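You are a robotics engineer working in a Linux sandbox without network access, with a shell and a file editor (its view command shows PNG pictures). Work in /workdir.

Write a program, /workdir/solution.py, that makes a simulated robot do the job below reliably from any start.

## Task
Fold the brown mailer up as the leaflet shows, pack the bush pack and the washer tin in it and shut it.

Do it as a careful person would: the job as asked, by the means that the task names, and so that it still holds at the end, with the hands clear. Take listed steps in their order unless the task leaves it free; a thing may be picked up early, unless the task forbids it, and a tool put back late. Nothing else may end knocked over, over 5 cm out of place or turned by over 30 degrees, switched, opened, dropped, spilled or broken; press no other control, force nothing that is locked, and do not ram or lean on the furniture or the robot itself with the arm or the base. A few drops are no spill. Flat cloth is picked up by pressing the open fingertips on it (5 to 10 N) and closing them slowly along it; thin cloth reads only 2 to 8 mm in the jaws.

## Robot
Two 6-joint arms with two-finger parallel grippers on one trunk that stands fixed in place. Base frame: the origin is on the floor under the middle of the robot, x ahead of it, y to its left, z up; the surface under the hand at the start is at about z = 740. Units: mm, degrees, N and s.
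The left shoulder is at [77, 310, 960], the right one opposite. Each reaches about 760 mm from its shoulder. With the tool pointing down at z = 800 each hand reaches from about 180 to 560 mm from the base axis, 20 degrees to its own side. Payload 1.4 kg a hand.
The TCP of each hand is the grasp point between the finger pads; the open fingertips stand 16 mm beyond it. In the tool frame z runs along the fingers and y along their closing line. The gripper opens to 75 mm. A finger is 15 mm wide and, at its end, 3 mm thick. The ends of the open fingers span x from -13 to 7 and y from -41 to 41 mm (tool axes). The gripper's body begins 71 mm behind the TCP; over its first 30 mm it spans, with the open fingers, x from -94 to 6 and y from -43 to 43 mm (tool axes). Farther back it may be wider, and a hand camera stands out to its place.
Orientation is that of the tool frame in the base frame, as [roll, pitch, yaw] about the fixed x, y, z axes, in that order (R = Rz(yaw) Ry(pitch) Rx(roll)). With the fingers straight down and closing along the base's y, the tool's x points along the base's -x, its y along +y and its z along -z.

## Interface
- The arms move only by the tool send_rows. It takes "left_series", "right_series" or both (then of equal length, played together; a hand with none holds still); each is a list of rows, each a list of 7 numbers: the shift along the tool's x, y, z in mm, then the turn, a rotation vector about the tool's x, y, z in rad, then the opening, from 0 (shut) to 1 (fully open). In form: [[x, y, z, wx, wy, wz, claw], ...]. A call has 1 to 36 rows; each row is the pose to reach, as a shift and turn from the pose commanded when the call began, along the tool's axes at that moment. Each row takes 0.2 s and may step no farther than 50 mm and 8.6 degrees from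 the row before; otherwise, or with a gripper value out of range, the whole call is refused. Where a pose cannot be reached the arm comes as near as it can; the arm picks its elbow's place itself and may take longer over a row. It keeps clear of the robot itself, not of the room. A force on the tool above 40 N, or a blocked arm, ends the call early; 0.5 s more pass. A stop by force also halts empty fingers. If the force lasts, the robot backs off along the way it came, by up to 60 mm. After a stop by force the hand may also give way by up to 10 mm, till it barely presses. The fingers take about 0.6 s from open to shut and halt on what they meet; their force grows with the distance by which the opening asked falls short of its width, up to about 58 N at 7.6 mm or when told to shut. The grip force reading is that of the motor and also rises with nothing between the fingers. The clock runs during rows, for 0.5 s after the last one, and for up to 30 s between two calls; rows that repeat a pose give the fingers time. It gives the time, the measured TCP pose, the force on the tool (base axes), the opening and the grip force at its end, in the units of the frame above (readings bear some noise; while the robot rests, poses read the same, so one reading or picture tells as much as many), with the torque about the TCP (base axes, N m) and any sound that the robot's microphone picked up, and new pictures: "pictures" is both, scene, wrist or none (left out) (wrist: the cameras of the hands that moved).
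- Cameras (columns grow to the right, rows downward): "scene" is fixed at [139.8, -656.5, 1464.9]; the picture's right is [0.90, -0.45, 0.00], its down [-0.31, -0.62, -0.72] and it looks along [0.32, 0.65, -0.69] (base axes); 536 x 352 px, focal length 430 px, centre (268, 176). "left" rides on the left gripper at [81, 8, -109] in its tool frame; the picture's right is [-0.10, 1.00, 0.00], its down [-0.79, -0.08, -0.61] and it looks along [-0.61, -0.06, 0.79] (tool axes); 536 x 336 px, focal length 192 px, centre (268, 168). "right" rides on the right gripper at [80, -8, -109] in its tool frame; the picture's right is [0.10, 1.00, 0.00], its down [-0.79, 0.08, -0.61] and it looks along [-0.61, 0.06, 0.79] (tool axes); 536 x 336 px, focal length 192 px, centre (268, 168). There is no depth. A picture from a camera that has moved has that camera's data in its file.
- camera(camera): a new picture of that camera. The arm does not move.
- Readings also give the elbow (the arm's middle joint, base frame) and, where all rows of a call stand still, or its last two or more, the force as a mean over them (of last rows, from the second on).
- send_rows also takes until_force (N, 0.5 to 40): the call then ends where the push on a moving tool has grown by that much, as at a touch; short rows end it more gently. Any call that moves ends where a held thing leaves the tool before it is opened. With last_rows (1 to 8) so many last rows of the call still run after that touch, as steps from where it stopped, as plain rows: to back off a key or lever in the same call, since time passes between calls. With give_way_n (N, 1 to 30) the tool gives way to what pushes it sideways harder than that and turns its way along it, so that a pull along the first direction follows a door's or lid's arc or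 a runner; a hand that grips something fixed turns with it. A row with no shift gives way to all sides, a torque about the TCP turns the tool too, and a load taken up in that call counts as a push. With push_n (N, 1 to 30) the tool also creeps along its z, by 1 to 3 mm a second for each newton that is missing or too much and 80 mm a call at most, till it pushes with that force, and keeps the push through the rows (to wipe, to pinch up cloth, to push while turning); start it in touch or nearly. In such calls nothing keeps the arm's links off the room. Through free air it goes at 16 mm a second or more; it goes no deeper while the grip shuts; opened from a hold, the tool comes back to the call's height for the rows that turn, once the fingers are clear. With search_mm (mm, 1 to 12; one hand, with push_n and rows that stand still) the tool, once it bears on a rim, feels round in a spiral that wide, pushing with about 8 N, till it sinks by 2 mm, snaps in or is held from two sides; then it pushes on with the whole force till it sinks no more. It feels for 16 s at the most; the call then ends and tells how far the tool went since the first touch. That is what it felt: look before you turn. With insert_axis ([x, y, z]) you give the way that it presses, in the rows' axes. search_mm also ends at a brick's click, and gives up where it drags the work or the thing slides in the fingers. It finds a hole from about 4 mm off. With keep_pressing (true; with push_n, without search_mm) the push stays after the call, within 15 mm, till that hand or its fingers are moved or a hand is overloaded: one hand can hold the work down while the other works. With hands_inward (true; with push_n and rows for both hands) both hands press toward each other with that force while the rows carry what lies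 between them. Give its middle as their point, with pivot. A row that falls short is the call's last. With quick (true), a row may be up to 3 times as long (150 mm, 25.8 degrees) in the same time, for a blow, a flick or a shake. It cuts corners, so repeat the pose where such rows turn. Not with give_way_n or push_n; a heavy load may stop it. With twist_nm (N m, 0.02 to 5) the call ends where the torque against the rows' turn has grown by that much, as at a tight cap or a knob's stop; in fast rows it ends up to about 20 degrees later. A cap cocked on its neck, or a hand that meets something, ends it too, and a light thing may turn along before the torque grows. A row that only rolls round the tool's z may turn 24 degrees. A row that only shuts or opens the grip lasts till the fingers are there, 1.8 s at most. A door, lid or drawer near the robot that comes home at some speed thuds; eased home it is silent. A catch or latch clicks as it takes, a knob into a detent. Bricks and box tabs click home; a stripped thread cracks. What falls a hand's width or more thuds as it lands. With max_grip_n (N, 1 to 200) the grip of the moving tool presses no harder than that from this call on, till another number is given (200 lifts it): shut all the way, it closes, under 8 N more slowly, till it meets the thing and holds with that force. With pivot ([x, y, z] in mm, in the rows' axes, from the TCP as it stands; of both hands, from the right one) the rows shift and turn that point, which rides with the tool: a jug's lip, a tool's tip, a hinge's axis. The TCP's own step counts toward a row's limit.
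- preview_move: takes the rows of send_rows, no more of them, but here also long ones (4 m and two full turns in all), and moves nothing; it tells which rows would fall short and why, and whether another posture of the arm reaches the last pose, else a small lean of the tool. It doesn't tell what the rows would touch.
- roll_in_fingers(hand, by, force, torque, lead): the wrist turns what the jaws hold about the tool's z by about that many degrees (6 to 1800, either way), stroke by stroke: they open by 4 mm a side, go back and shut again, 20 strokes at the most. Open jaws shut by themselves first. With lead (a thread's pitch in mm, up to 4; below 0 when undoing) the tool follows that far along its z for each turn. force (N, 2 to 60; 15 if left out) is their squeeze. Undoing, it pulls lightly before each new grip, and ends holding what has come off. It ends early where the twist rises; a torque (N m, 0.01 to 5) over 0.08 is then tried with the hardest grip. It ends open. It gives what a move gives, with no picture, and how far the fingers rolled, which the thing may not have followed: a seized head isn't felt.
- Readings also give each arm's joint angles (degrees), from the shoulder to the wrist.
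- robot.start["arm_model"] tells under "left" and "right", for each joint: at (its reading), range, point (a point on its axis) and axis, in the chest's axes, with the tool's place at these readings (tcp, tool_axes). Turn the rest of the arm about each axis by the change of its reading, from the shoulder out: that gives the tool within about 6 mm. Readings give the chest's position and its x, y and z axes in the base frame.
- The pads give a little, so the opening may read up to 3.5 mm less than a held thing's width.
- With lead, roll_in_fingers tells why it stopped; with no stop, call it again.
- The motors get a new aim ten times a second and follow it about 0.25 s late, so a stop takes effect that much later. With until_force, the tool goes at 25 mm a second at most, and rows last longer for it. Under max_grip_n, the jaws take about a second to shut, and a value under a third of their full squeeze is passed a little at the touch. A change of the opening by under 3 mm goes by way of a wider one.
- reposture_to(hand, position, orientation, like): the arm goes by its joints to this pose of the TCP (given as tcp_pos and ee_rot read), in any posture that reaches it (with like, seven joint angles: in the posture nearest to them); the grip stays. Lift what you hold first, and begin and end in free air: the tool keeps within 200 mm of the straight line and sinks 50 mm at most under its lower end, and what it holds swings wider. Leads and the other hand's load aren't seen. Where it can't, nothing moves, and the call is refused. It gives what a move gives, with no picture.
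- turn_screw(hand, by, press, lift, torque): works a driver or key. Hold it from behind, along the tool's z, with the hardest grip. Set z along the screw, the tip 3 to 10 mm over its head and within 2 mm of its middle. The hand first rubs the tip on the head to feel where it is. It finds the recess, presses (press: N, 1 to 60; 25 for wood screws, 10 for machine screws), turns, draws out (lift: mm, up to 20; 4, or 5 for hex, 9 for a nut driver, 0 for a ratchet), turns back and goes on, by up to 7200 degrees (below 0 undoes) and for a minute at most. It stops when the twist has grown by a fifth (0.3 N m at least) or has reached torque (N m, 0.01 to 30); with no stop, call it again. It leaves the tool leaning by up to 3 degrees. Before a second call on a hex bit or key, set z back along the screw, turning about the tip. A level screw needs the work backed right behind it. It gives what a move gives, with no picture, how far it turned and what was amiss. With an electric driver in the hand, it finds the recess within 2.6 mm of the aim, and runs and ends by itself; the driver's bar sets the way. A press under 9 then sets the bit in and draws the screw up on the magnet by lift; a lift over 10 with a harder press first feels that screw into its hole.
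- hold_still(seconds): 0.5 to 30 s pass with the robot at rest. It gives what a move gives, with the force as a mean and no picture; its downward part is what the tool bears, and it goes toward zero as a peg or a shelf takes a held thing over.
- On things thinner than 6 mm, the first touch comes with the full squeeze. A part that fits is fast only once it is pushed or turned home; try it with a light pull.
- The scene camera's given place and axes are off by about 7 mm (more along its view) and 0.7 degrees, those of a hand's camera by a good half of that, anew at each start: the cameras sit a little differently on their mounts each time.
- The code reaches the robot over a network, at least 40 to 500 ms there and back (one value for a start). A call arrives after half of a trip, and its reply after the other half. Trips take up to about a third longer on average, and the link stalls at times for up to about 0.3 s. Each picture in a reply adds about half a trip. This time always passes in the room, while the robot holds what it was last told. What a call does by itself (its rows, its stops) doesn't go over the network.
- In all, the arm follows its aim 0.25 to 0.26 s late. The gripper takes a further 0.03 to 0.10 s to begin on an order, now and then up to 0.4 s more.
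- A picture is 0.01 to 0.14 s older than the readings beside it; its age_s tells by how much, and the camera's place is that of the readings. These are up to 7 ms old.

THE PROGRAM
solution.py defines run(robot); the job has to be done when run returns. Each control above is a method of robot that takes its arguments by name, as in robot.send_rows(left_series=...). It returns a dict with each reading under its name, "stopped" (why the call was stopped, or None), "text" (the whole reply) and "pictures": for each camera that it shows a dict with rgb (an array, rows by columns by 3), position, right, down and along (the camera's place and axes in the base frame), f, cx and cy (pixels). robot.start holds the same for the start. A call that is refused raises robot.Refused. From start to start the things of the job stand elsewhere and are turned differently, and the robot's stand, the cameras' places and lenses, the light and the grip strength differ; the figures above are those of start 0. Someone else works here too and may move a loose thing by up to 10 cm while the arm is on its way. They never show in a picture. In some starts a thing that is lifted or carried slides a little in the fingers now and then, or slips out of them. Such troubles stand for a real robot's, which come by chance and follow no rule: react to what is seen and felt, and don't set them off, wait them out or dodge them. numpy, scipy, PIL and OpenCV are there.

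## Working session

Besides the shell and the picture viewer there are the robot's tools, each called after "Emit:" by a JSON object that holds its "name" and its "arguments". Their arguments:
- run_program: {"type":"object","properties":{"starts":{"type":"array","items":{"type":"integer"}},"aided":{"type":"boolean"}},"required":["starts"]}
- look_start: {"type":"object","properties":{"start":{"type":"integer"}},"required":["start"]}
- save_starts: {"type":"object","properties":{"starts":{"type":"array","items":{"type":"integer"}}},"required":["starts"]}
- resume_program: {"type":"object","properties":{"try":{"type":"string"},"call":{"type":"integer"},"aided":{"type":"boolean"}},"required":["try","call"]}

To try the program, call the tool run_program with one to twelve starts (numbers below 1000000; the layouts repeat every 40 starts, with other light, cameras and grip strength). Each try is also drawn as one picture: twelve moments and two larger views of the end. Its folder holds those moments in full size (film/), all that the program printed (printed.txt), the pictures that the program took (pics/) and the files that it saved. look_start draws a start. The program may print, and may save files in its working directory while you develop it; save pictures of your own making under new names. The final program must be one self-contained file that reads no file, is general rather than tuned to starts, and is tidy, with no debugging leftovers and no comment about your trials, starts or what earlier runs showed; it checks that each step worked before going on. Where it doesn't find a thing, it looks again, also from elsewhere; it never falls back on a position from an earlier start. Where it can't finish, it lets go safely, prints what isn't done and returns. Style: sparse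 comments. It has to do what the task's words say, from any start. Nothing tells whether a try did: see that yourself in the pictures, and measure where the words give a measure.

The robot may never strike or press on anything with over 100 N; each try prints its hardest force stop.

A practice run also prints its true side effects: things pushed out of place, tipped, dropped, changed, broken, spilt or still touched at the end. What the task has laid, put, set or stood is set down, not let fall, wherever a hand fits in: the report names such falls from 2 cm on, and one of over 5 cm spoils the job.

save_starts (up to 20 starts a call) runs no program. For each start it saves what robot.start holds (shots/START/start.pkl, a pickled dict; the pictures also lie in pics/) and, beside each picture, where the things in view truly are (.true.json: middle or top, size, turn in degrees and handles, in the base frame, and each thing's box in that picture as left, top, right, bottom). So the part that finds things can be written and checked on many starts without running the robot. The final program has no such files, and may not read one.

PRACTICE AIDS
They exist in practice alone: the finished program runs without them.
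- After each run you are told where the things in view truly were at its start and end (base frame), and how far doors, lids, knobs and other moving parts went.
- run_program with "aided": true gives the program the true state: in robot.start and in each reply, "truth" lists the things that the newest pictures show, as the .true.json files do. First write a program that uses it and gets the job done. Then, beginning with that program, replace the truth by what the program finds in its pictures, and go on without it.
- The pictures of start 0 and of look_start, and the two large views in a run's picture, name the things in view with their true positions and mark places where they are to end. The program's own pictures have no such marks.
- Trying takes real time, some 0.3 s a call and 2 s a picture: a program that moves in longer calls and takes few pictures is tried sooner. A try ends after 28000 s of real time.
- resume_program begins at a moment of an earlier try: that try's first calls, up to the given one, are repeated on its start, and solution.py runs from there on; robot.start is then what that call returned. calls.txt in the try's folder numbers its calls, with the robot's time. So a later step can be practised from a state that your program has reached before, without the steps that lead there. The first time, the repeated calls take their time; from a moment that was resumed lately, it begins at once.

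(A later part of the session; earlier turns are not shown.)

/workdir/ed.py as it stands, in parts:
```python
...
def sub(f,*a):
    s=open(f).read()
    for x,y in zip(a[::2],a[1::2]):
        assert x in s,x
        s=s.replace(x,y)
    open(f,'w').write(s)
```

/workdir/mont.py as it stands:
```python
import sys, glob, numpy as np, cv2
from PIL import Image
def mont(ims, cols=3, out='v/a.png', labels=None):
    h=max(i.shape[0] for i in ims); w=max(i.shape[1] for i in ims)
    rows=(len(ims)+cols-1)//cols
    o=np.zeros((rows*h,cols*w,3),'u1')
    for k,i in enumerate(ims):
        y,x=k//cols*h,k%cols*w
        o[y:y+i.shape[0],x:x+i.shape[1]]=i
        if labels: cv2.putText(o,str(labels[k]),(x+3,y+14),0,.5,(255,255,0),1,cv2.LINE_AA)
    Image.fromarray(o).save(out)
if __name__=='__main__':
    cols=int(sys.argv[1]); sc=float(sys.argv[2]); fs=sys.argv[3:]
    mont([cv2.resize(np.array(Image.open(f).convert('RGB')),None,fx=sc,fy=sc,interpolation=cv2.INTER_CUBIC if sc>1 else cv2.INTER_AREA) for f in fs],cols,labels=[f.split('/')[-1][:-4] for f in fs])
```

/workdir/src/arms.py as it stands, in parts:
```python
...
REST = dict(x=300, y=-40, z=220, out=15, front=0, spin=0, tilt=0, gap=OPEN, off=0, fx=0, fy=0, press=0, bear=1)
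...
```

```bash
cd /workdir && cat src/fold.py src/aided.py src/dev.py mk.py o.sh ed.py lg.py
```

```text
def arc(r, deg, aside=0.0):
    """A point r along a panel raised by deg, and aside off its underside: (way out, height)."""
    s, c = np.sin(np.radians(deg)), np.cos(np.radians(deg))
    return r * c + aside * s, THICK / 2 + r * s - aside * c


def sweep(a, b, step):
    return np.linspace(a, b, 2 + int(abs(b - a) / step))[1:]


class Job(Base):
    def approach(self, hand, **place):
        hand.anchor = self.pose
        return hand.to(**dict(REST, out=0) | place)

    def rest(self, *hands):
        for hand in hands:
            hand.to(**REST)
        self.play()
        for hand in hands:
            self.arms.jump(hand)

    def pinch_lift(self, hand, x, y, way, top, hold=0, grip=10, dbg=0):
        """One finger stands at (x, y) behind the hinge, the other levers the panel up by its edge."""
        spin = 90 * abs(way[1])
        sign = way[0] + way[1]

        def tilt(deg, z, width, slide=0.0, **more):
            return dict(x=x + way[0] * slide, y=y + way[1] * slide, z=THICK + z, out=-way[0] * deg,
                        front=way[1] * deg, spin=spin, off=sign * width / 2, **more)

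        self.approach(hand, **tilt(-2, 50, OPEN))
        self.play()
        self.look(hand)
        self.approach(hand, **tilt(-2, 8, OPEN))
        hand.to(step=5, z=THICK, bear=0.68).to(press=24)
        self.play()
        hand.to(gap=0).dwell(4)
        self.play(max_grip_n=grip)
        if dbg: self.peek(hand)
        for deg in sweep(-2, top, 6):
            hand.to(**tilt(deg, 0, 72 - 2 * (deg / 45) ** 2, 1.5, bear=1))
            if dbg: self.peek(hand,tag=round(deg))
        self.peek(hand,tag='top')
        if hold: self.arms.wait(hold)
        hand.to(**tilt(top, 1, 70, 1.5, gap=OPEN, press=0)).to(**tilt(top, 8, 70, 4))
        hand.to(**tilt(top - 7, 40, 70, 4))
        self.play(max_grip_n=200)
        self.look(hand)

    def lift_back(self, hand, top=58, **k):
        self.pinch_lift(hand, 100, 43.7, (0, 1), top, 6, **k)
        hand.to(z=120, front=20)

    def lift_front(self, hand, top=40):
        self.pinch_lift(hand, 60, -46.5, (0, -1), top, 6)
        hand.to(z=120, front=0)

    def lift_inner(self, hand, top=40):
        self.pinch_lift(hand, 150.6, 0, (1, 0), top, 6)
        hand.to(z=120, out=0)

    def hold(self, hand, x, y, press=22, **pose):
        self.approach(hand, x=x, y=y, z=110, **pose)
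        hand.to(z=12).to(step=5, z=THICK).to(press=press)
        self.play()

    def slide(self, hand):
        for _ in range(2):
            self.look(hand)
            self.hold(hand, 0, 20, press=24)
            a, b = hand.anchor, frame(rot(Z, -90), (375, -10, 740))
            D = inv(a) @ b
            for k in np.linspace(0, 1, 8):
                hand.anchor = a @ frame(expm(logm(D[:3, :3]) * k), D[:3, 3] * k)
                hand.to(press=10)
            hand.to(press=0).to(z=100)
            self.play()
        self.look(hand)

    def release(self, hand):
        hand.to(press=0, fx=0, fy=0).to(z=hand.at['z'] + 10).to(x=hand.at['x'] + 60, z=110)
        self.play()

    def swing_lid(self, hand, top, hold):
        def behind(deg, clear=0, x=56, load=0):
            r, aside, out, front = (np.interp(deg, (60, 100, 115, 130), v) for v in (
                (195, 190, 120, 56), (22, 9, 8, 4), (50, 50, 40, 28), (20, 8, 0, 0)))
            way, z = arc(r, deg, aside + clear)
            fy, up = arc(0, deg, -load / r)
            return dict(x=x, y=54 + way, z=z, out=out, front=front, spin=0, gap=0, fy=fy, press=1.4 - up)

        self.look(hand)
        start = self.angles['back wall'] if top < 120 else 52
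        self.approach(hand, **behind(start, -10, 170))
        hand.to(**behind(start, 12, 100)).to(**behind(start, 12))
        for deg in sweep(start, top, 5):
            hand.to(**behind(deg, load=220))
        self.peek(hand, None, tag='top')
        self.arms.wait(hold)
        for deg in sweep(top, 0.5 * top, 7):
            hand.to(**behind(deg, 6))
        hand.to(x=170)
        self.rest(hand)

    def raise_back(self, hand, other):
        self.look()
        self.hold(other, 65, -15, out=45, front=22, spin=100, gap=15)
        self.swing_lid(hand, 105, 3)
        self.release(other)

    def crease_back(self, hand, other):
        self.look(other)
        self.hold(other, 190, 0, out=30, spin=90)
        self.swing_lid(hand, 143, 9)
        self.look(hand)

    def crease_front(self, hand, other, top=143):
        def behind(deg, r, load=0, **more):
            way, z = arc(r, deg, 3)
            fy, up = arc(0, deg, load / r)
            return dict(x=-30, y=-54 - way, z=max(z, 5), out=25, front=16, spin=90, gap=0, fy=fy, press=up - 1.4) | more

        self.approach(hand, **behind(0, 78, z=120, front=0))
        hand.to(**behind(0, 78, z=40, front=10)).to(**behind(0, 78, front=12)).to(step=8, **behind(0, 58))
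        for deg in sweep(0, top, 10):
            hand.to(**behind(deg, np.interp(deg, (0, 40, 90), (58, 48, 52)), min(220, 5 * deg)))
        self.peek(hand, tag='top')
        self.arms.wait(9)
        for deg in sweep(top, 100, 15):
            hand.to(**behind(deg, 54))
        hand.to(z=130, front=0)
        self.rest(hand)
        self.release(other)
        self.look(hand, other)

    def pinch_front(self, hand):
        self.look(hand)
        self.approach(hand, x=70, y=-60, z=130, out=42, spin=90, gap=45)
        hand.to(x=38, y=-54, z=85).to(step=15, z=38).to(gap=0).dwell(2)
        self.peek(hand)

    def fold_ear(self, hand, way, top=170):
        lean = dict(out=50, front=0, spin=90) if way < 0 else dict(out=52, front=16, spin=85)

        def behind(deg, aside, **more):
            along, inward = arc(36, deg, aside)
            return dict(x=84.8 + along, y=way * (55.4 - inward), z=24, gap=0, **lean) | more

        self.approach(hand, **behind(0, 24, x=200, z=110))
        hand.to(x=165, z=40).to(**behind(0, 24))
        self.peek(hand)
        for deg in sweep(0, top, 14):
            hand.to(**behind(deg, 5))
        self.peek(hand, tag='top')
        self.arms.wait(8)
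        for deg in sweep(top, 85, 20):
            hand.to(**behind(deg, 6))
        hand.to(x=170, z=80, y=0)
        self.peek(hand)

    def roll_side(self, hand, other, grip=24):
        level = dict(other.at)
        other.to(x=level['x'] + 7, z=level['z'] + 8, out=level['out'] + 10, turn=3)
        self.approach(hand, x=250, y=-12, z=90, out=50, front=25, gap=0)
        self.peek(hand)
        hand.to(x=242, z=12).to(step=12, x=195, z=12)
        self.peek(hand)
        hand.to(step=12, x=192, z=32, out=58)
        self.play()
        other.to(**level, turn=3)
        for deg in sweep(18, 90, 8):
            way, z = arc(105, deg, 4)
            gap = np.interp(deg, (50, 90), (0, 52))
            hand.to(x=88.2 + way, z=z, out=60, gap=gap, off=gap / 2)
        for deg in sweep(0, 155, 10):
            way, z = arc(np.interp(deg, (0, 90), (47, 40)), 90 + deg, 2)
            x, z = np.interp(deg, (0, 90), (88, 81.3)) + way, 66 + z
            across, down = 91 - x, max(0, z - 48)
            gap = np.hypot(across, down)
            hand.to(x=x, z=z, out=min(60, np.degrees(np.arctan2(down, across))), gap=gap, off=gap / 2)
        self.peek(hand)
        hand.to(x=84, z=self.arms.tip(hand)[2] - 1, off=0, gap=0).dwell(5)
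        self.arms.heard = ''
        self.peek(hand, max_grip_n=48)
        hand.dwell(2).to(out=-9, turn=1.5)
        self.peek(hand, max_grip_n=10)
        hand.to(gap=40, out=0).dwell(1).to(z=95, y=-35, out=10)
        self.play(max_grip_n=200)
        hand.to(gap=0, x=84, y=-5, out=15).dwell(2).to(z=74).to(step=3, z=68).to(press=20).dwell(3)
        self.peek(hand)
        hand.to(press=0).to(z=110, x=120)
        self.peek(hand)

    def let_go(self, hand):
        hand.to(gap=40).dwell(1).to(z=90, x=hand.at['x'] + 30).to(z=140, x=130)
        self.rest(hand)

    def item(self, hand, name):
        self.arms.picture(hand.name); self.arms.picture('scene')
        t = [t for t in self.arms.robot.truth if t['name'] == name][0]
        note('  ', name, t['centre'], t['yaw'], t['tilt'])
        yaw = (t['yaw'] + 90) % 180 - 180 if name == 'bush pack' else -80
        return frame(rot(Z, yaw), (*t['centre'][:2], 740))

    def stow(self, hand, name):
        place = self.item(hand, name)
        hand.to(x=200, y=60, z=200, out=0, front=30)
        self.play()
        hand.anchor = place
        self.arms.jump(hand, x=0, y=-30, z=130)
        hand.to(y=0, z=45).to(step=12, z=7).to(gap=0).dwell(4)
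        self.peek(hand, max_grip_n=30)
        hand.to(y=-30, z=130)
        self.play()
        self.item(hand, name)
        self.look(hand)
        hand.anchor = self.pose
        self.arms.jump(hand, x=200, y=-20, z=130)
        hand.to(x=29, y=3, z=95).to(step=15, z=20).to(step=5, z=10)
        self.peek(hand)
        hand.to(gap=62).dwell(2).to(step=15, z=95)
        self.play(max_grip_n=200)
        self.item(hand, name)
        self.rest(hand)

    def pinch_lid(self, hand):
        self.look(hand)
        self.approach(hand, x=170, y=62, z=230, out=45, spin=90, tilt=-3, gap=50)
        hand.to(x=100, z=205).to(step=15, x=52, z=156).to(gap=0).dwell(2)
        self.peek(hand)

    def leave_lid(self, hand):
        hand.to(gap=50).dwell(1).to(x=100, z=205).to(x=170, z=230)
        self.rest(hand)

    def fold_wing(self, hand, top=160):
        def behind(deg, aside, **more):
            along, inward = arc(40, deg, aside)
            return dict(x=76.7 + along, y=61 - inward, z=125, gap=0, out=62, front=np.interp(deg, (0, 90), (0, 40)),
                        spin=-30) | more

        self.approach(hand, **behind(0, 25, x=200))
        hand.to(**behind(0, 25))
        for deg in sweep(0, top, 12):
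            hand.to(**behind(deg, 6))
            if deg % 45 < 11: self.peek(hand, tag=round(deg))
        self.peek(hand, tag='top')
        self.arms.wait(8)
        for deg in sweep(top, 80, 20):
            hand.to(**behind(deg, 8))
        hand.to(x=200, z=160)
        self.peek(hand)

    def fold_tuck(self, hand, top=76):
        def grasp(deg, r=30, x=38):
            way, z = arc(r, 90 + deg)
            return dict(x=x, y=62 + way + max(0, deg) * 0.25, z=169 + z, out=60, tilt=deg)

        hand.to(gap=30).dwell(1).to(step=15, **grasp(-3)).to(gap=0).dwell(2)
        for deg in sweep(-3, top, 7):
            hand.to(**grasp(deg))
            if deg % 26 < 6.5: self.peek(hand, tag=round(deg))
        self.peek(hand, None)
        self.arms.wait(8)
        for deg in sweep(top, 50, 7):
            hand.to(**grasp(deg))
        hand.to(gap=30).dwell(1).to(**grasp(50, 70, 130))
        self.rest(hand)

    def shut(self, hand, other):
        def on_tuck(lid, tuck, aside=2):
            a, b = arc(104.7, 90 + lid), arc(30, 90 + lid + tuck, aside)
            return dict(x=-25, y=56 + a[0] + b[0], z=63.4 + a[1] + b[1], gap=50, off=25, out=20, tilt=10, spin=90)

        self.look(hand, other)
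        self.approach(other, x=170, y=85, z=80, out=55, gap=0)
        other.to(x=110, z=15).to(x=20).to(y=66)
        self.play()
        self.approach(hand, **on_tuck(0, 50) | dict(x=120, z=250))
        hand.to(x=-25, z=240).to(step=15, **on_tuck(0, 50, 6))
        for lid, tuck in ((3, 70), (10, 90), (20, 102), (32, 110), (44, 114), (54, 116), (62, 116), (68, 114)):
            hand.to(step=10, **on_tuck(lid, tuck))
            self.peek(hand, None, tag=(lid, tuck))

class Base:
    def __init__(s,robot):
        s.bench=frame(rot(Z,-90),(375,0,740)); s.arms=Arms(robot,s.bench); s.left,s.right=s.arms.hands
        s.left.offset=vec(0.82,-0.78,1.08,-1.8,0.48,-4.26); s.right.offset=vec(0.48,-0.04,0.11,-0.34,1.06,0.68)
        s.pose,s.angles=truth_state(robot.truth,dict.fromkeys(PANELS,0)); s.play=s.arms.play
    def look(s,*hands,tag=''):
        for h in hands or (None,): s.arms.picture(h.name if h else 'scene')
        r=s.arms.robot; pose,s.angles=truth_state(r.truth,s.angles)
        if pose is not None: s.pose=frame(rot(Z,np.degrees(np.arctan2(pose[1,0],pose[0,0]))),(*pose[:2,3],740))
        note(r.n,tag,brief(pose,{t['name'][13:]:t['now'] for t in r.truth if 'now' in t}),*['| %s e%s F%s op%.0f'%(h.name[0],str((s.arms.tip(h)-[h.at[k] for k in 'xyz']).round().astype(int).tolist()).replace(' ',''),str((h.anchor[:3,:3].T@s.arms.reply[h.name+'_wrist_force']*(h.s,1,1)).round().astype(int).tolist()).replace(' ',''),s.arms.opening(h)) for h in hands if h])
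    def peek(s,*hands,tag='',**k):
        keep=s.pose
        if any(h.rows for h in s.arms.hands): s.play(**k)
        s.look(*hands,tag=tag); s.pose=keep
    def snap(s): return dict(pose=s.pose,angles=s.angles,hands=[dict(vars(h)) for h in s.arms.hands])
    def load(s,d):
        s.pose,s.angles=d['pose'],d['angles']
        for h,v in zip(s.arms.hands,d['hands']): vars(h).update(v)
def run(robot):
    snap=pickle.loads(base64.b64decode(SNAP)) if SNAP else None
    r=Rec(robot,snap['n'] if snap else 0); j=Job(r)
    try:
        if snap: j.load(snap)
        else:
            for h in j.arms.hands: j.arms.jump(h)
        for step in STEPS:
            note('==',step); eval('j.'+step,dict(j=j,L=j.left,R=j.right))
            if any(h.rows for h in j.arms.hands): j.play()
            j.arms.wait(.5); r.snaps[r.n]=pickle.dumps(dict(j.snap(),n=r.n)); note('   snap',r.n,'t',j.arms.reply['time_s'])
    except Setback as e: note('SETBACK',e); j.look(j.left,j.right,None)
    except Exception: note(traceback.format_exc())
    finally: r.save()

# ---------------- development harness ----------------
import pickle, base64, traceback
np.set_printoptions(precision=1, suppress=True, linewidth=200)
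LOCAL={'outer wall':((121,0),(88.2,0)),'wall top':((156.8,0),(153.3,0)),'inner wall':((192.1,0),(160.1,0)),'front ear':((108.8,-85.1),(84.8,-87.3)),
 'back ear':((108.8,85.1),(84.8,87.3)),'lid wing':((100.8,171.6),(76.7,170))}
LOCAL={**{sd+k:[(s*x,y) for x,y in v] for sd,s in (('right ',1),('left ',-1)) for k,v in LOCAL.items()},
 'front wall':((0,-86.2),(0,-54)),'back wall':((0,86.6),(0,54)),'lid':((0,171.4),(0,118.8)),'tuck flap':((0,252.6),(0,223.5))}
def short(n): return {'front wall':'F','back wall':'B','lid':'Lid','tuck flap':'Tk'}.get(n) or n[0]+{'outer wall':'O','wall top':'T','inner wall':'I','front ear':'fe','back ear':'be','lid wing':'W'}[n.split(' ',1)[1]]
def truth_state(truth,angles):
    T={t['name'][13:]:t for t in truth if t['name'].startswith('brown mailer')}
    angles=dict(angles,**{n:t['now'] for n,t in T.items() if 'now' in t})
    if '' not in T: return None,angles
    m=T['']; F=panel_frames(np.eye(4),angles); A=[(0,0,1.4)]; B=[m['centre']]
    for n,t in T.items():
        k=n
        while k in PANELS and k in T: k=PANELS[k][0]
        if k=='base': A+=[apply(F[n],(*p,1.4)) for p in LOCAL[n]]; B+=[t['centre'],t['pivot']]
    A,B=np.array(A),np.array(B)
    P=lambda x:frame(expm(np.radians([x[4],x[5],0]))@rot(Z,x[3]),x[:3])
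    flat=m['tilt']==0
    o=least_squares(lambda x:np.r_[(apply(P(x),A)-B).ravel(),x[3]-m['yaw'],x[4:]*(3 if flat else .1),np.hypot(*x[4:])-m['tilt'],(x[2]-740)*flat*3],np.r_[m['centre'],m['yaw'],.01,.01])
    return P(o.x),angles
def brief(pose,angles):
    return ('(%.1f %.1f %.1f y%.1f t%.0f) '%(*(pose[:3,3]-(0,0,740)),np.degrees(np.arctan2(pose[1,0],pose[0,0])),np.degrees(np.arccos(min(1,pose[2,2])))) if pose is not None else '')+' '.join('%s%.0f'%(short(n),angles[n]) for n in PANELS if abs(angles.get(n,0))>=1.5)
OUT=open('out.txt','w')
def note(*a): OUT.write(' '.join(str(x) for x in a)+'\n'); OUT.flush()
class Rec:
    def __init__(s,robot,n=0):
        s.r=robot; s.start=robot.start; s.Refused=robot.Refused; s.n=n-1; s.log=[]; s.truth=[]; s.snaps={}; s.keep(robot.start,'start',{})
    def keep(s,r,name,k):
        s.n+=1
        if name!='camera': s.truth=[]
        s.truth=s.truth+list(r.get('truth') or [])*bool(r.get('pictures'))
        s.log.append(dict(r,n=s.n,call=name,args=k,pictures={c:{a:b for a,b in p.items() if a!='rgb'} for c,p in (r.get('pictures') or {}).items()}))
        x=[l for l in r['text'].split('\n') if l and not l.startswith(('left_','right_','chest','time','taken')) and 'joints allow' not in l]
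        if x: note('  !',s.n,' | '.join(x)[:200])
        return r
    def __getattr__(s,name):
        f=getattr(s.r,name)
        return lambda **k:s.keep(f(**k),name,k)
    def save(s): pickle.dump(s.log,open('log.pkl','wb')); pickle.dump(s.snaps,open('snaps.pkl','wb'))
# python3 mk.py [run:call] step step ...
import sys,glob,pickle,base64,runpy
from dry import *
a=sys.argv[1:]; snap=b''; nodry='-n' in a; a=[x for x in a if x!='-n']
d=Dry(19); d.start['truth']=json.load(open('shots/19/pics/000_scene.true.json'))['things']
if a[0][0].isdigit():
    r,c=a.pop(0).split(':'); R=glob.glob('runs/%03d_*'%int(r))[0]; snap=pickle.load(open(R+'/snaps.pkl','rb'))[int(c)]; S=pickle.loads(snap)
    d.T={h['name']:h['sent'] for h in S['hands']}; d.n=int(c)
    d.start['truth']=[l for l in pickle.load(open(R+'/log.pkl','rb')) if l['n']<=int(c) and l['pictures'] and l.get('truth')][-1]['truth']; print(R)
src=''.join(open(f'src/{m}.py').read() for m in 'kin card arms dev aided fold'.split())+f'\nSNAP={base64.b64encode(snap)!r}\nSTEPS={a!r}\n'
open('solution.py','w').write(src)
ns={}; exec(compile(src,'solution.py','exec'),ns); ns['STIFFNESS'][:]=1e9
ns['truth_state']=lambda t,an:(S['pose'] if snap else frame(rot(Z,-90),(375,-10,740)),dict(an,**{k:max(an[k],30) for k in ('front wall','back wall')}))
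ns['run'](d); o=open('out.txt').read()
if 'Traceback' in o: print(o[o.index('Traceback'):])
if ('Traceback' in o or d.bad) and not nodry: print('NOT OK'); open('solution.py','w').write('def run(robot): pass\n')
cat $(ls -d runs/*/ | tail -1)out.txt | cut -c1-220
import re
def put(f,code):
    """replace (or append) methods/functions by name"""
    s=open(f).read()
    ind=re.match(r'\n*( *)',code).group(1)
    for m in re.finditer(rf'^{ind}def (\w+)\(.*?(?=^{ind}def |\Z)',code,re.S|re.M):
        new=m.group(0).rstrip()+'\n'
        o=re.search(rf'^{ind}def {m.group(1)}\([^\n]*\n(?:(?:{ind} +[^\n]*)?\n)*',s,re.M)
        if o: s=s[:o.start()]+new+s[o.start()+len(o.group(0).rstrip())+1:]
        else: s=s.rstrip()+'\n\n'+('' if ind else '\n')+new
    open(f,'w').write(s)
def sub(f,*a):
    s=open(f).read()
    for x,y in zip(a[::2],a[1::2]):
        assert x in s,x
        s=s.replace(x,y)
    open(f,'w').write(s)
import glob,pickle,sys,numpy as np,cv2
from mont import mont
def rundir(r=None): return sorted(glob.glob('runs/*/'))[-1] if r is None else glob.glob('runs/%03d_*/'%int(r))[0]
def load(r=None):
    R=rundir(r); L=pickle.load(open(R+'log.pkl','rb'))
    for c in ('left','right','scene'):
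        fs=sorted(glob.glob(R+f'pics/*_{c}.png'),key=lambda f:int(f.split('/')[-1].split('_')[0])); ps=[l['pictures'][c] for l in L if c in l['pictures']]
        for f,p in zip(fs[::-1],ps[::-1]): p['file']=f
    return L
def rgb(p): return cv2.imread(p['file'])[...,::-1].copy()
if __name__=='__main__':
    c,s,*ns=sys.argv[1:]; r=None
    if ':' in ns[0]: r,ns[0]=ns[0].split(':')
    L={l['n']:l for l in load(r)}
    mont([cv2.resize(rgb(p),None,fx=float(s),fy=float(s),interpolation=cv2.INTER_AREA) for n in ns for p in L[int(n)]['pictures'].values()],int(c),labels=ns)
```

```bash
cd /workdir && python3 - <<'E'
from ed import *
sub('src/aided.py',"vars(h).update(v)","vars(h).update(v); h.at=REST|h.at")
E
cat runs/033*/out.txt | tail -12 | cut -c1-220; cat des.py dry.py; python3 mk.py 33:166 'rest(R)' 'let_go(L)' 'pinch_front(R)' 'fold_ear(L,1)' 'fold_ear(L,-1)' 'swing_lid(L,100,.5)' 'roll_side(L,R)' 'rest(L)' 'let_go(R)' 'stow(R,"washer tin")' 'stow(L,"bush pack")'
```

```text
147  (374.8 5.7 2.2 y-89.2 t1) F88 B86 rfe91 rbe90 rO90 rT86 rI78 lbe-12 | r e[-2,2,1] F[1,0,2] op19
149 34 (374.5 6.4 1.6 y-89.1 t1) F88 B86 rfe92 rbe91 rO90 rT78 rI91 lbe-12 | r e[-2,2,2] F[1,2,3] op16
151 44 (374.7 7.9 0.8 y-89.1 t1) F88 B86 rfe90 rbe90 rO90 rT69 rI111 lbe-12 | r e[0,2,2] F[2,0,2] op9
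153 200 (374.7 7.9 0.8 y-89.1 t1) F88 B86 rfe90 rbe90 rO90 rT69 rI111 lbe-12 | r e[0,2,2] F[2,1,2] op9
155 20 (374.7 7.9 0.8 y-89.1 t1) F88 B86 rfe90 rbe90 rO90 rT69 rI111 lbe-12 | r e[0,2,2] F[1,0,2] op9
157 10 (374.7 7.8 0.8 y-89.1 t1) F88 B86 rfe90 rbe90 rO90 rT69 rI111 lbe-12 | r e[0,2,2] F[2,0,2] op9
159 -4 (373.8 8.7 0.3 y-89.1 t0) F89 B86 rfe90 rbe90 rO90 rT73 rI107 lbe-12 | r e[-1,1,2] F[4,-1,2] op10
  ! 160 heard: click, click
161 -8 (373.3 9.0 0.2 y-89.0 t0) F89 B86 rfe90 rbe90 rO90 rT80 rI101 lbe-12 | r e[0,1,1] F[4,-1,3] op12
163 -12 (373.3 9.0 0.2 y-89.0 t0) F89 B86 rfe90 rbe90 rO90 rT80 rI101 lbe-12 | r e[0,1,1] F[5,-2,3] op14
165  (372.9 8.7 0.2 y-89.2 t0) F89 B86 rfe90 rbe90 rO90 rT79 rI100 lbe-12 | r e[0,0,-4] F[1,1,-3] op41
   snap 166 t 252.2
# design aid: clearances of a hand pose against the card, the table, the trunk and the other hand
from geo import *
from scipy.spatial import cKDTree, ConvexHull
import itertools
exec(open('src/card.py').read()); exec(open('src/arms.py').read())
exec(open('src/fold.py').read().split('class Job')[0])
np.set_printoptions(precision=1,suppress=True,linewidth=200)
NAMES='tip+ fin+ rack+ tip- fin- rack- plate motor stalk cam upper elbow fore j4 j5 bracket hub'.split()
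def surf(P,d):
    H=ConvexHull(P,qhull_options='QJ'); o=[]
    for a,b,c in P[H.simplices]:
        n=1+int(max(np.linalg.norm(a-b),np.linalg.norm(a-c),np.linalg.norm(b-c))/d*1.5)
        o+=[a+(b-a)*i/n+(c-a)*j/n for i in range(n+1) for j in range(n+1-i)]
    o=np.array(o); return np.vstack([P,o[np.unique((o/d).round(),axis=0,return_index=True)[1]]])
SF=[surf(f,d) for f,d in zip(FINGER,(3,6,10))]; SH=[surf(p,12) for p in HAND]; SA=[(k,surf(p,16)) for k,p in ARM]
def cloud(h,q,op):
    L=links(h,q); T=L[5]@frame(DOWN,TCP_AT)
    return [apply(T,(f+[0,op/2,0])*[1,s,1]) for s in (1,-1) for f in SF]+[apply(T,p) for p in SH]+[apply(L[k],p) for k,p in SA]
LAB=np.concatenate([[i]*len(c) for i,c in enumerate(cloud('left',JOINT_ZERO,0))])
def fill(o,d=3):
    o=np.array(o,'f4'); P=[a+(b-a)*t for a,b in zip(o,np.roll(o,-1,0)) for t in np.linspace(0,1,2+int(np.linalg.norm(b-a)/2))]
    P+=[(x,y) for x in np.arange(o[:,0].min(),o[:,0].max(),d) for y in np.arange(o[:,1].min(),o[:,1].max(),d) if cv2.pointPolygonTest(o,(float(x),float(y)),False)>0]
    return np.c_[P,np.full(len(P),1.4)]
PP={n:fill(v[3]) for n,v in PANELS.items()}
def short(n): return {'base':'base','front wall':'F','back wall':'B','lid':'Lid','tuck flap':'Tk'}.get(n) or n[0]+{'outer wall':'O','wall top':'T','inner wall':'I','front ear':'fe','back ear':'be','lid wing':'W'}[n.split(' ',1)[1]]
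POSE=frame(rot(Z,-90),(375,-10,740))
def A(**k): return {n:k.get(short(n),k.get(short(n)[1:],0) if n[:4] in('left','righ') else 0) for n in PANELS}
def card(an,skip=(),pose=None):
    F=panel_frames(POSE if pose is None else pose,an); ns=[n for n in PANELS if short(n) not in skip]
    return cKDTree(np.vstack([apply(F[n],PP[n]) for n in ns])),np.concatenate([[short(n)]*len(PP[n]) for n in ns])
def arm(h,**p):
    H=Hand(h,POSE); p=dict(REST,out=0)|p; q,m=joints_for(h,H.tool(p)); return np.vstack(cloud(h,q,p['gap'])),q,m
def other(h,**p): return cKDTree(arm(h,**p)[0]),np.array([h[0].upper()+NAMES[i] for i in LAB])
TIP=np.isin(LAB,(0,3)); FIN=np.isin(LAB,(1,4)); BODY=~TIP&~FIN
def check(h,p,obs):
    P,q,m=arm(h,**p); d=P[:,2]-740; w=np.full(len(P),'table',object)
    t=np.linalg.norm(np.maximum(0,np.maximum(PLATE.min(0)-P,P-PLATE.max(0))),axis=1)+100*(LAB==10); w[t<d]='trunk'; d=np.minimum(d,t)
    for T,l in obs:
        e,i=T.query(P,distance_upper_bound=60); k=e<d; w[k]=l[i[k]]; d=np.minimum(d,e)
    o=[]
    for M in (TIP,FIN,BODY):
        i=np.flatnonzero(M)[d[M].argmin()]; o.append((int(round(d[i])),NAMES[LAB[i]]+'/'+w[i]))
    return int(m),o,q.round()
def best(h,path,outs=range(-30,71,10),fronts=range(-30,61,10),spins=range(-90,121,30),n=5,fw=2.5):
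    res=[]
    for o,f,s in itertools.product(outs,fronts,spins):
        sc=(99,)
        for p,obs in path:
            p=dict(out=o,front=f,spin=s)|p
            if joints_for(h,Hand(h,POSE).tool(dict(REST)|p))[1]<2: sc=(-1,); break
            m,c,q=check(h,p,obs); sc=min(sc,(min(m*4,c[1][0]*fw,c[2][0]),m,c[1:]))
            if sc[0]<4: break
        res.append((sc,(o,f,s)))
    for r in sorted(res,reverse=True)[:n]: print(r[1],r[0])
# kinematic dry run of solution.py: joint margins and clearances
from geo import *
import pickle, json, runpy
def rpy(a): return Rotation.from_euler('xyz', a, degrees=True).as_matrix()
NAMES='tip+ fin+ rack+ tip- fin- rack- plate motor stalk cam upper elbow fore j4 j5 bracket hub'.split()
def gjk(A,B):
    from scipy.optimize import nnls
    v=A.mean(0)-B.mean(0); S=[]
    for _ in range(30):
        w=A[(A@v).argmin()]-B[(B@v).argmax()]
        if S and v@v-v@w<1e-3*(v@v)+1e-6: break
        S.append(w); P=np.array(S); l=nnls(np.vstack([P.T,np.full(len(S),1e4)]),[0,0,0,1e4])[0]; l/=l.sum(); v=l@P; S=[s for s,k in zip(S,l) if k>1e-9]
        if v@v<1e-2: return 0.
    return np.linalg.norm(v)
def clear(HA,HB,na=NAMES,nb=NAMES,lim=60):
    best=(lim,'','')
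    ca=[(a.mean(0),np.linalg.norm(a-a.mean(0),axis=1).max()) for a in HA]; cb=[(a.mean(0),np.linalg.norm(a-a.mean(0),axis=1).max()) for a in HB]
    for d,i,j in sorted((np.linalg.norm(a[0]-b[0])-a[1]-b[1],i,j) for i,a in enumerate(ca) for j,b in enumerate(cb)):
        if d>best[0]: break
        best=min(best,(round(gjk(HA[i],HB[j])),na[i],nb[j]))
    return best
class Dry:
    Refused=ValueError
    def __init__(s,n):
        s.start=pickle.load(open(f'shots/{n}/start.pkl','rb')); s.start['truth']=[dict(name='brown mailer front wall',now=20,centre=0,yaw=0,tilt=0)]
        s.T={h:frame(rpy(s.start[h+'_ee_rot']),s.start[h+'_tcp_pos']) for h in HANDS}; s.g={h:1 for h in HANDS}; s.n=0; s.bad=False
    def rep(s):
        r=dict(s.start,text='',pictures={}); s.n+=1
        for h in HANDS: r[h+'_tcp_pos']=s.T[h][:3,3]; r[h+'_ee_rot']=Rotation.from_matrix(s.T[h][:3,:3]).as_euler('xyz',degrees=True)
        return r
    def reposture_to(s,hand,position,orientation,like=None): s.T[hand]=frame(rpy(orientation),position); return s.rep()
    def camera(s,camera): return dict(s.rep(),pictures=s.start['pictures'])
    def hold_still(s,seconds): return s.rep()
    def send_rows(s,**k):
        rows={h:k[h+'_series'] for h in HANDS if h+'_series' in k}; T0=dict(s.T); c=(99,);t=(99,); m=(99,)
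        for i in range(len(next(iter(rows.values())))):
            for h in rows:
                r=rows[h][i]; N=T0[h]@frame(expm(r[3:6]),r[:3]); D=inv(s.T[h])@N
                assert np.linalg.norm(D[:3,3])<=50*(1+2*k.get('quick',0)) and np.linalg.norm(logm(D[:3,:3]))<=.15*(1+2*k.get('quick',0)),(s.n+1,i)
                s.T[h]=N; s.g[h]=r[6]
            H={h:hulls(h,joints_for(h,s.T[h])[0],s.g[h]*75) for h in HANDS}
            c=min(c,clear(H['left'],H['right'],lim=30),*[clear(H[h][:10]+H[h][13:],[PLATE],NAMES[:10]+NAMES[13:],['trunk'],30) for h in rows])
            t=min(t,*[(round(P[:,2].min()-740),n) for h in rows for P,n in zip(H[h],NAMES) if n[:3] not in ('tip',)])
            m=min(m,*[(round(joints_for(h,s.T[h])[1]),h,joints_for(h,s.T[h])[0].round().tolist()) for h in rows])
        s.bad|=c[0]<4 or t[0]<1
        if c[0]<15 or t[0]<8 or m[0]<3: sys.stdout.write(f'{s.n+1} {c} {t} {m}\n')
        return s.rep()
if __name__=='__main__': runpy.run_path('solution.py')['run'](Dry(19))
runs/033_start19
```

Emit:
{"name": "resume_program", "arguments": {"try": "033_start19", "call": 166, "aided": true}}

```text
start 19: the program ran to its end; ended at 397 s after 95 calls; force stops 0; side effects: none; picture: runs/035_start19/film.png
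truly, at the start (base frame, mm): brown mailer middle [364.0, 47.0, 741.0], turned -93.0 degrees; bush pack middle [583.0, 243.0, 750.0], turned -69.0 degrees; brown mailer inside top [368.0, 47.0, 743.0], turned -93.0 degrees; washer tin middle [488.0, -148.0, 749.0], turned -103.0 degrees; sealing sleeve middle [369.0, 570.0, 749.0], turned -90.0 degrees; blanking slide middle [441.0, 615.0, 799.0], turned -90.0 degrees; sealing sleeve middle [373.0, 510.0, 749.0], turned -90.0 degrees; sealing sleeve middle [373.0, 630.0, 749.0], turned -90.0 degrees; test nipple middle [442.0, 530.0, 766.0], turned -90.0 degrees; blanking slide middle [489.0, 615.0, 799.0], turned -90.0 degrees; test nipple middle [490.0, 530.0, 766.0], turned -90.0 degrees; nipple holder middle [490.0, 530.0, 750.0], turned -90.0 degrees; slide holder middle [490.0, 615.0, 755.0], turned -90.0 degrees; blanking slide middle [537.0, 615.0, 799.0], turned -90.0 degrees; test nipple middle [538.0, 530.0, 766.0], turned -90.0 degrees; clamp bar middle [330.0, 860.0, 746.0], turned -90.0 degrees
truly, at the end (base frame, mm): brown mailer middle [342.0, 38.0, 741.0], turned -72.0 degrees; bush pack middle [338.0, 67.0, 753.0], turned 18.0 degrees; brown mailer inside top [346.0, 39.0, 743.0], turned -72.0 degrees; washer tin middle [353.0, 5.0, 752.0], turned -98.0 degrees; brown mailer left inner wall middle [296.0, 182.0, 787.0], turned to 1.3 degrees (shut 90.0, open 0.0); brown mailer left lid wing middle [366.0, 149.0, 859.0], turned to 25.0 degrees (shut 90.0, open 0.0); brown mailer right lid wing middle [437.0, -38.0, 858.0], turned to -1.4 degrees (shut 90.0, open 0.0); brown mailer left wall top middle [296.0, 183.0, 752.0], turned to 85.3 degrees (shut 90.0, open 0.0); brown mailer right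 wall top middle [368.0, -44.0, 807.0], turned to 79.5 degrees (shut 90.0, open 0.0); brown mailer right outer wall middle [369.0, -47.0, 774.0], turned to 89.6 degrees (shut 90.0, open 0.0); brown mailer left outer wall middle [305.0, 153.0, 745.0], turned to 6.3 degrees (shut 90.0, open 0.0); brown mailer left front ear middle [287.0, 110.0, 773.0], turned to 89.3 degrees (shut 90.0, open 0.0); brown mailer left back ear middle [348.0, 143.0, 775.0], turned to 54.7 degrees (shut 90.0, open 0.0); brown mailer right inner wall middle [366.0, -40.0, 776.0], turned to 99.8 degrees (shut 90.0, open 0.0); brown mailer tuck flap middle [414.0, 60.0, 939.0], turned to 0.0 degrees (shut 90.0, open 0.0); sealing sleeve middle [373.0, 510.0, 749.0], turned -90.0 degrees
truly, parts that move: brown mailer front wall turns from 90 (shut) to 0 (open) degrees: 88.6 at the start, 88.6 to 91.2 on the way, 89.1 at the end; brown mailer left front ear turns from 90 (shut) to 0 (open) degrees: -0.6 at the start, -0.6 to 162.3 on the way, 89.3 at the end; brown mailer right wall top turns from 90 (shut) to 0 (open) degrees: 79.4 at the start, 79.4 to 79.5 on the way, 79.5 at the end; brown mailer right inner wall turns from 90 (shut) to 0 (open) degrees: 99.8 at the start, 99.8 to 99.8 on the way, 99.8 at the end; brown mailer right outer wall turns from 90 (shut) to 0 (open) degrees: 89.6 at the start, 89.6 to 89.7 on the way, 89.6 at the end; brown mailer left outer wall turns from 90 (shut) to 0 (open) degrees: 0.6 at the start, -0.7 to 8.2 on the way, 6.3 at the end; brown mailer right lid wing turns from 90 (shut) to 0 (open) degrees: 1.2 at the start, -1.4 to 1.2 on the way, -1.4 at the end; brown mailer right back ear turns from 90 (shut) to 0 (open) degrees: 89.5 at the start, 89.4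 to 89.5 on the way, 89.4 at the end
```

```bash
cd /workdir && sh o.sh
```

```text
== rest(R)
   snap 169 t 256.2
== let_go(L)
   snap 172 t 262.9
== pinch_front(R)
173  (372.9 8.0 -0.0 y-89.2 t0) rbe90 rO90 rT79 rI100 lbe-12 | r e[1,0,0] F[0,-1,0] op75
175  (374.8 8.3 0.2 y-89.1 t0) F89 B86 rbe90 rO90 rT79 rI100 lbe-12 | r e[0,-1,1] F[0,0,1] op2
   snap 176 t 269.9
== fold_ear(L,1)
178  (375.8 6.3 -0.0 y-90.4 t0) F89 B86 rfe90 rbe90 rO90 rT79 rI100 lbe-8 lW-3 | l e[0,3,3] F[5,-2,4] op0
  ! 179 the right forearm leant on something, up to 14 N
180 top (398.2 -18.5 0.3 y-102.4 t0) F90 B90 Lid8 rO90 rT80 rI100 lbe69 lW55 | l e[18,15,-1] F[20,0,5] op0
183  (377.1 6.1 4.0 y-88.9 t3) F91 B91 rO90 rT80 rI100 lbe39 lW30 | l e[1,1,0] F[0,3,-2] op0
   snap 184 t 289.3
== fold_ear(L,-1)
186  (377.6 6.3 4.1 y-89.3 t3) F91 B91 rO90 rT80 rI100 lbe39 | l e[0,0,1] F[0,0,2] op0
188 top (375.7 7.3 3.3 y-88.2 t2) F91 B91 rbe90 rO90 rT80 rI100 lfe162 lbe39 lW30 | l e[2,7,-1] F[3,4,-1] op0
191  (375.7 7.7 3.3 y-88.7 t2) F91 B91 rO90 rT80 rI100 lfe97 lbe39 lW25 | l e[0,-1,-3] F[0,1,-2] op0
   snap 192 t 306.9
== swing_lid(L,100,.5)
193  (375.7 7.7 3.3 y-88.8 t2) F91 B91 rO90 rT80 rI100 lfe97 lbe39 lW25 | l e[0,-1,-2] F[-1,0,-1] op0
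196 top (375.0 8.5 3.4 y-88.2 t2) F91 B91 Lid9 rO90 rT80 rI100 lfe97 lbe39 lW25 | l e[-1,2,0] F[3,2,0] op0
   snap 200 t 319.7
== roll_side(L,R)
202  (376.6 7.2 18.1 y-89.5 t11) F91 B91 rO90 rT80 rI100 lfe97 lbe39 | l e[1,0,0] F[0,-1,3] op0
204  (376.5 7.3 18.3 y-89.4 t11) F91 B91 rO90 rT80 lfe97 lbe39 | l e[0,-1,2] F[0,1,0] op0
207  (380.7 0.6 0.0 y-91.2 t0) F89 B84 rbe89 rO90 rT80 rI100 lfe97 lbe90 lO6 lT141 lI9 lW25 | l e[5,4,2] F[-1,2,2] op29
209  (379.9 2.5 0.3 y-90.7 t0) F89 B84 rbe89 rO90 rT80 rI100 lfe87 lbe87 lT148 lI5 lW25 | l e[3,4,1] F[0,-1,0] op11
211  (379.0 3.5 0.0 y-90.2 t0) F89 B84 rbe89 rO90 rT80 rI100 lfe89 lbe89 lT150 lI5 lW25 | l e[0,2,2] F[-1,2,4] op7
214  (378.1 4.2 0.2 y-90.0 t0) F89 B83 rbe89 rO90 rT80 rI100 lfe89 lbe55 lO8 lT86 lW25 | l e[31,-39,-25] F[1,-2,1] op0
216  (378.1 4.5 0.2 y-90.0 t0) F89 B83 rbe89 rO90 rT80 rI100 lfe89 lbe55 lO8 lT86 lW25 | l e[1,0,0] F[0,0,-2] op0
   snap 217 t 343.3
== rest(L)
   snap 220 t 347.2
== let_go(R)
   snap 223 t 354.1
== stow(R,"washer tin")
   washer tin [492.0, -151.0, 749.0] -105.0 0
229  (342.4 41.1 0.0 y-73.7 t0) F89 B84 rbe89 rO90 rT80 rI100 lbe55 lT85 lW25 | r e[-1,0,1] F[0,1,2] op51
   washer tin [462.0, -158.0, 869.0] -104.0 0
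233  (342.4 41.0 0.1 y-73.7 t0) B84 rbe89 rO90 rT80 rI100 lbe55 lT85 lW25 | r e[0,1,-1] F[2,1,-3] op51
236  (342.4 41.0 0.0 y-73.7 t0) F89 B84 rbe89 rO90 rT80 rI100 lfe89 lbe55 lO6 lW25 | r e[0,-2,1] F[1,-2,3] op51
   washer tin [351.0, 11.0, 752.0] -97.0 0
   snap 242 t 375.0
== stow(L,"bush pack")
   bush pack [583.0, 243.0, 750.0] -69.0 0
248  (342.0 37.7 -0.0 y-72.3 t0) B84 rT80 lbe55 lO6 lT85 lW25 | l e[0,0,-1] F[-5,-2,0] op50
   bush pack [569.0, 269.0, 868.0] -69.0 1
252  (342.0 37.3 -0.0 y-72.2 t0) rO90 rT80 lbe55 lW25 | l e[-1,-1,-6] F[-3,-1,-4] op50
255  (342.0 37.6 -0.0 y-72.3 t0) F89 B84 rO90 rT80 rI100 lfe89 lbe55 lO6 lT85 lW25 | l e[1,-2,0] F[1,0,1] op50
   bush pack [338.0, 67.0, 753.0] 18.0 0
   snap 261 t 397.4
```

```bash
cd /workdir && python3 lg.py 3 0.8 175 178 180 183 186 229; ls runs/035*/film
```

```text
00_251s.png
01_269s.png
02_286s.png
03_312s.png
04_331s.png
05_352s.png
06_354s.png
07_363s.png
08_371s.png
09_384s.png
10_393s.png
11_397s.png
```

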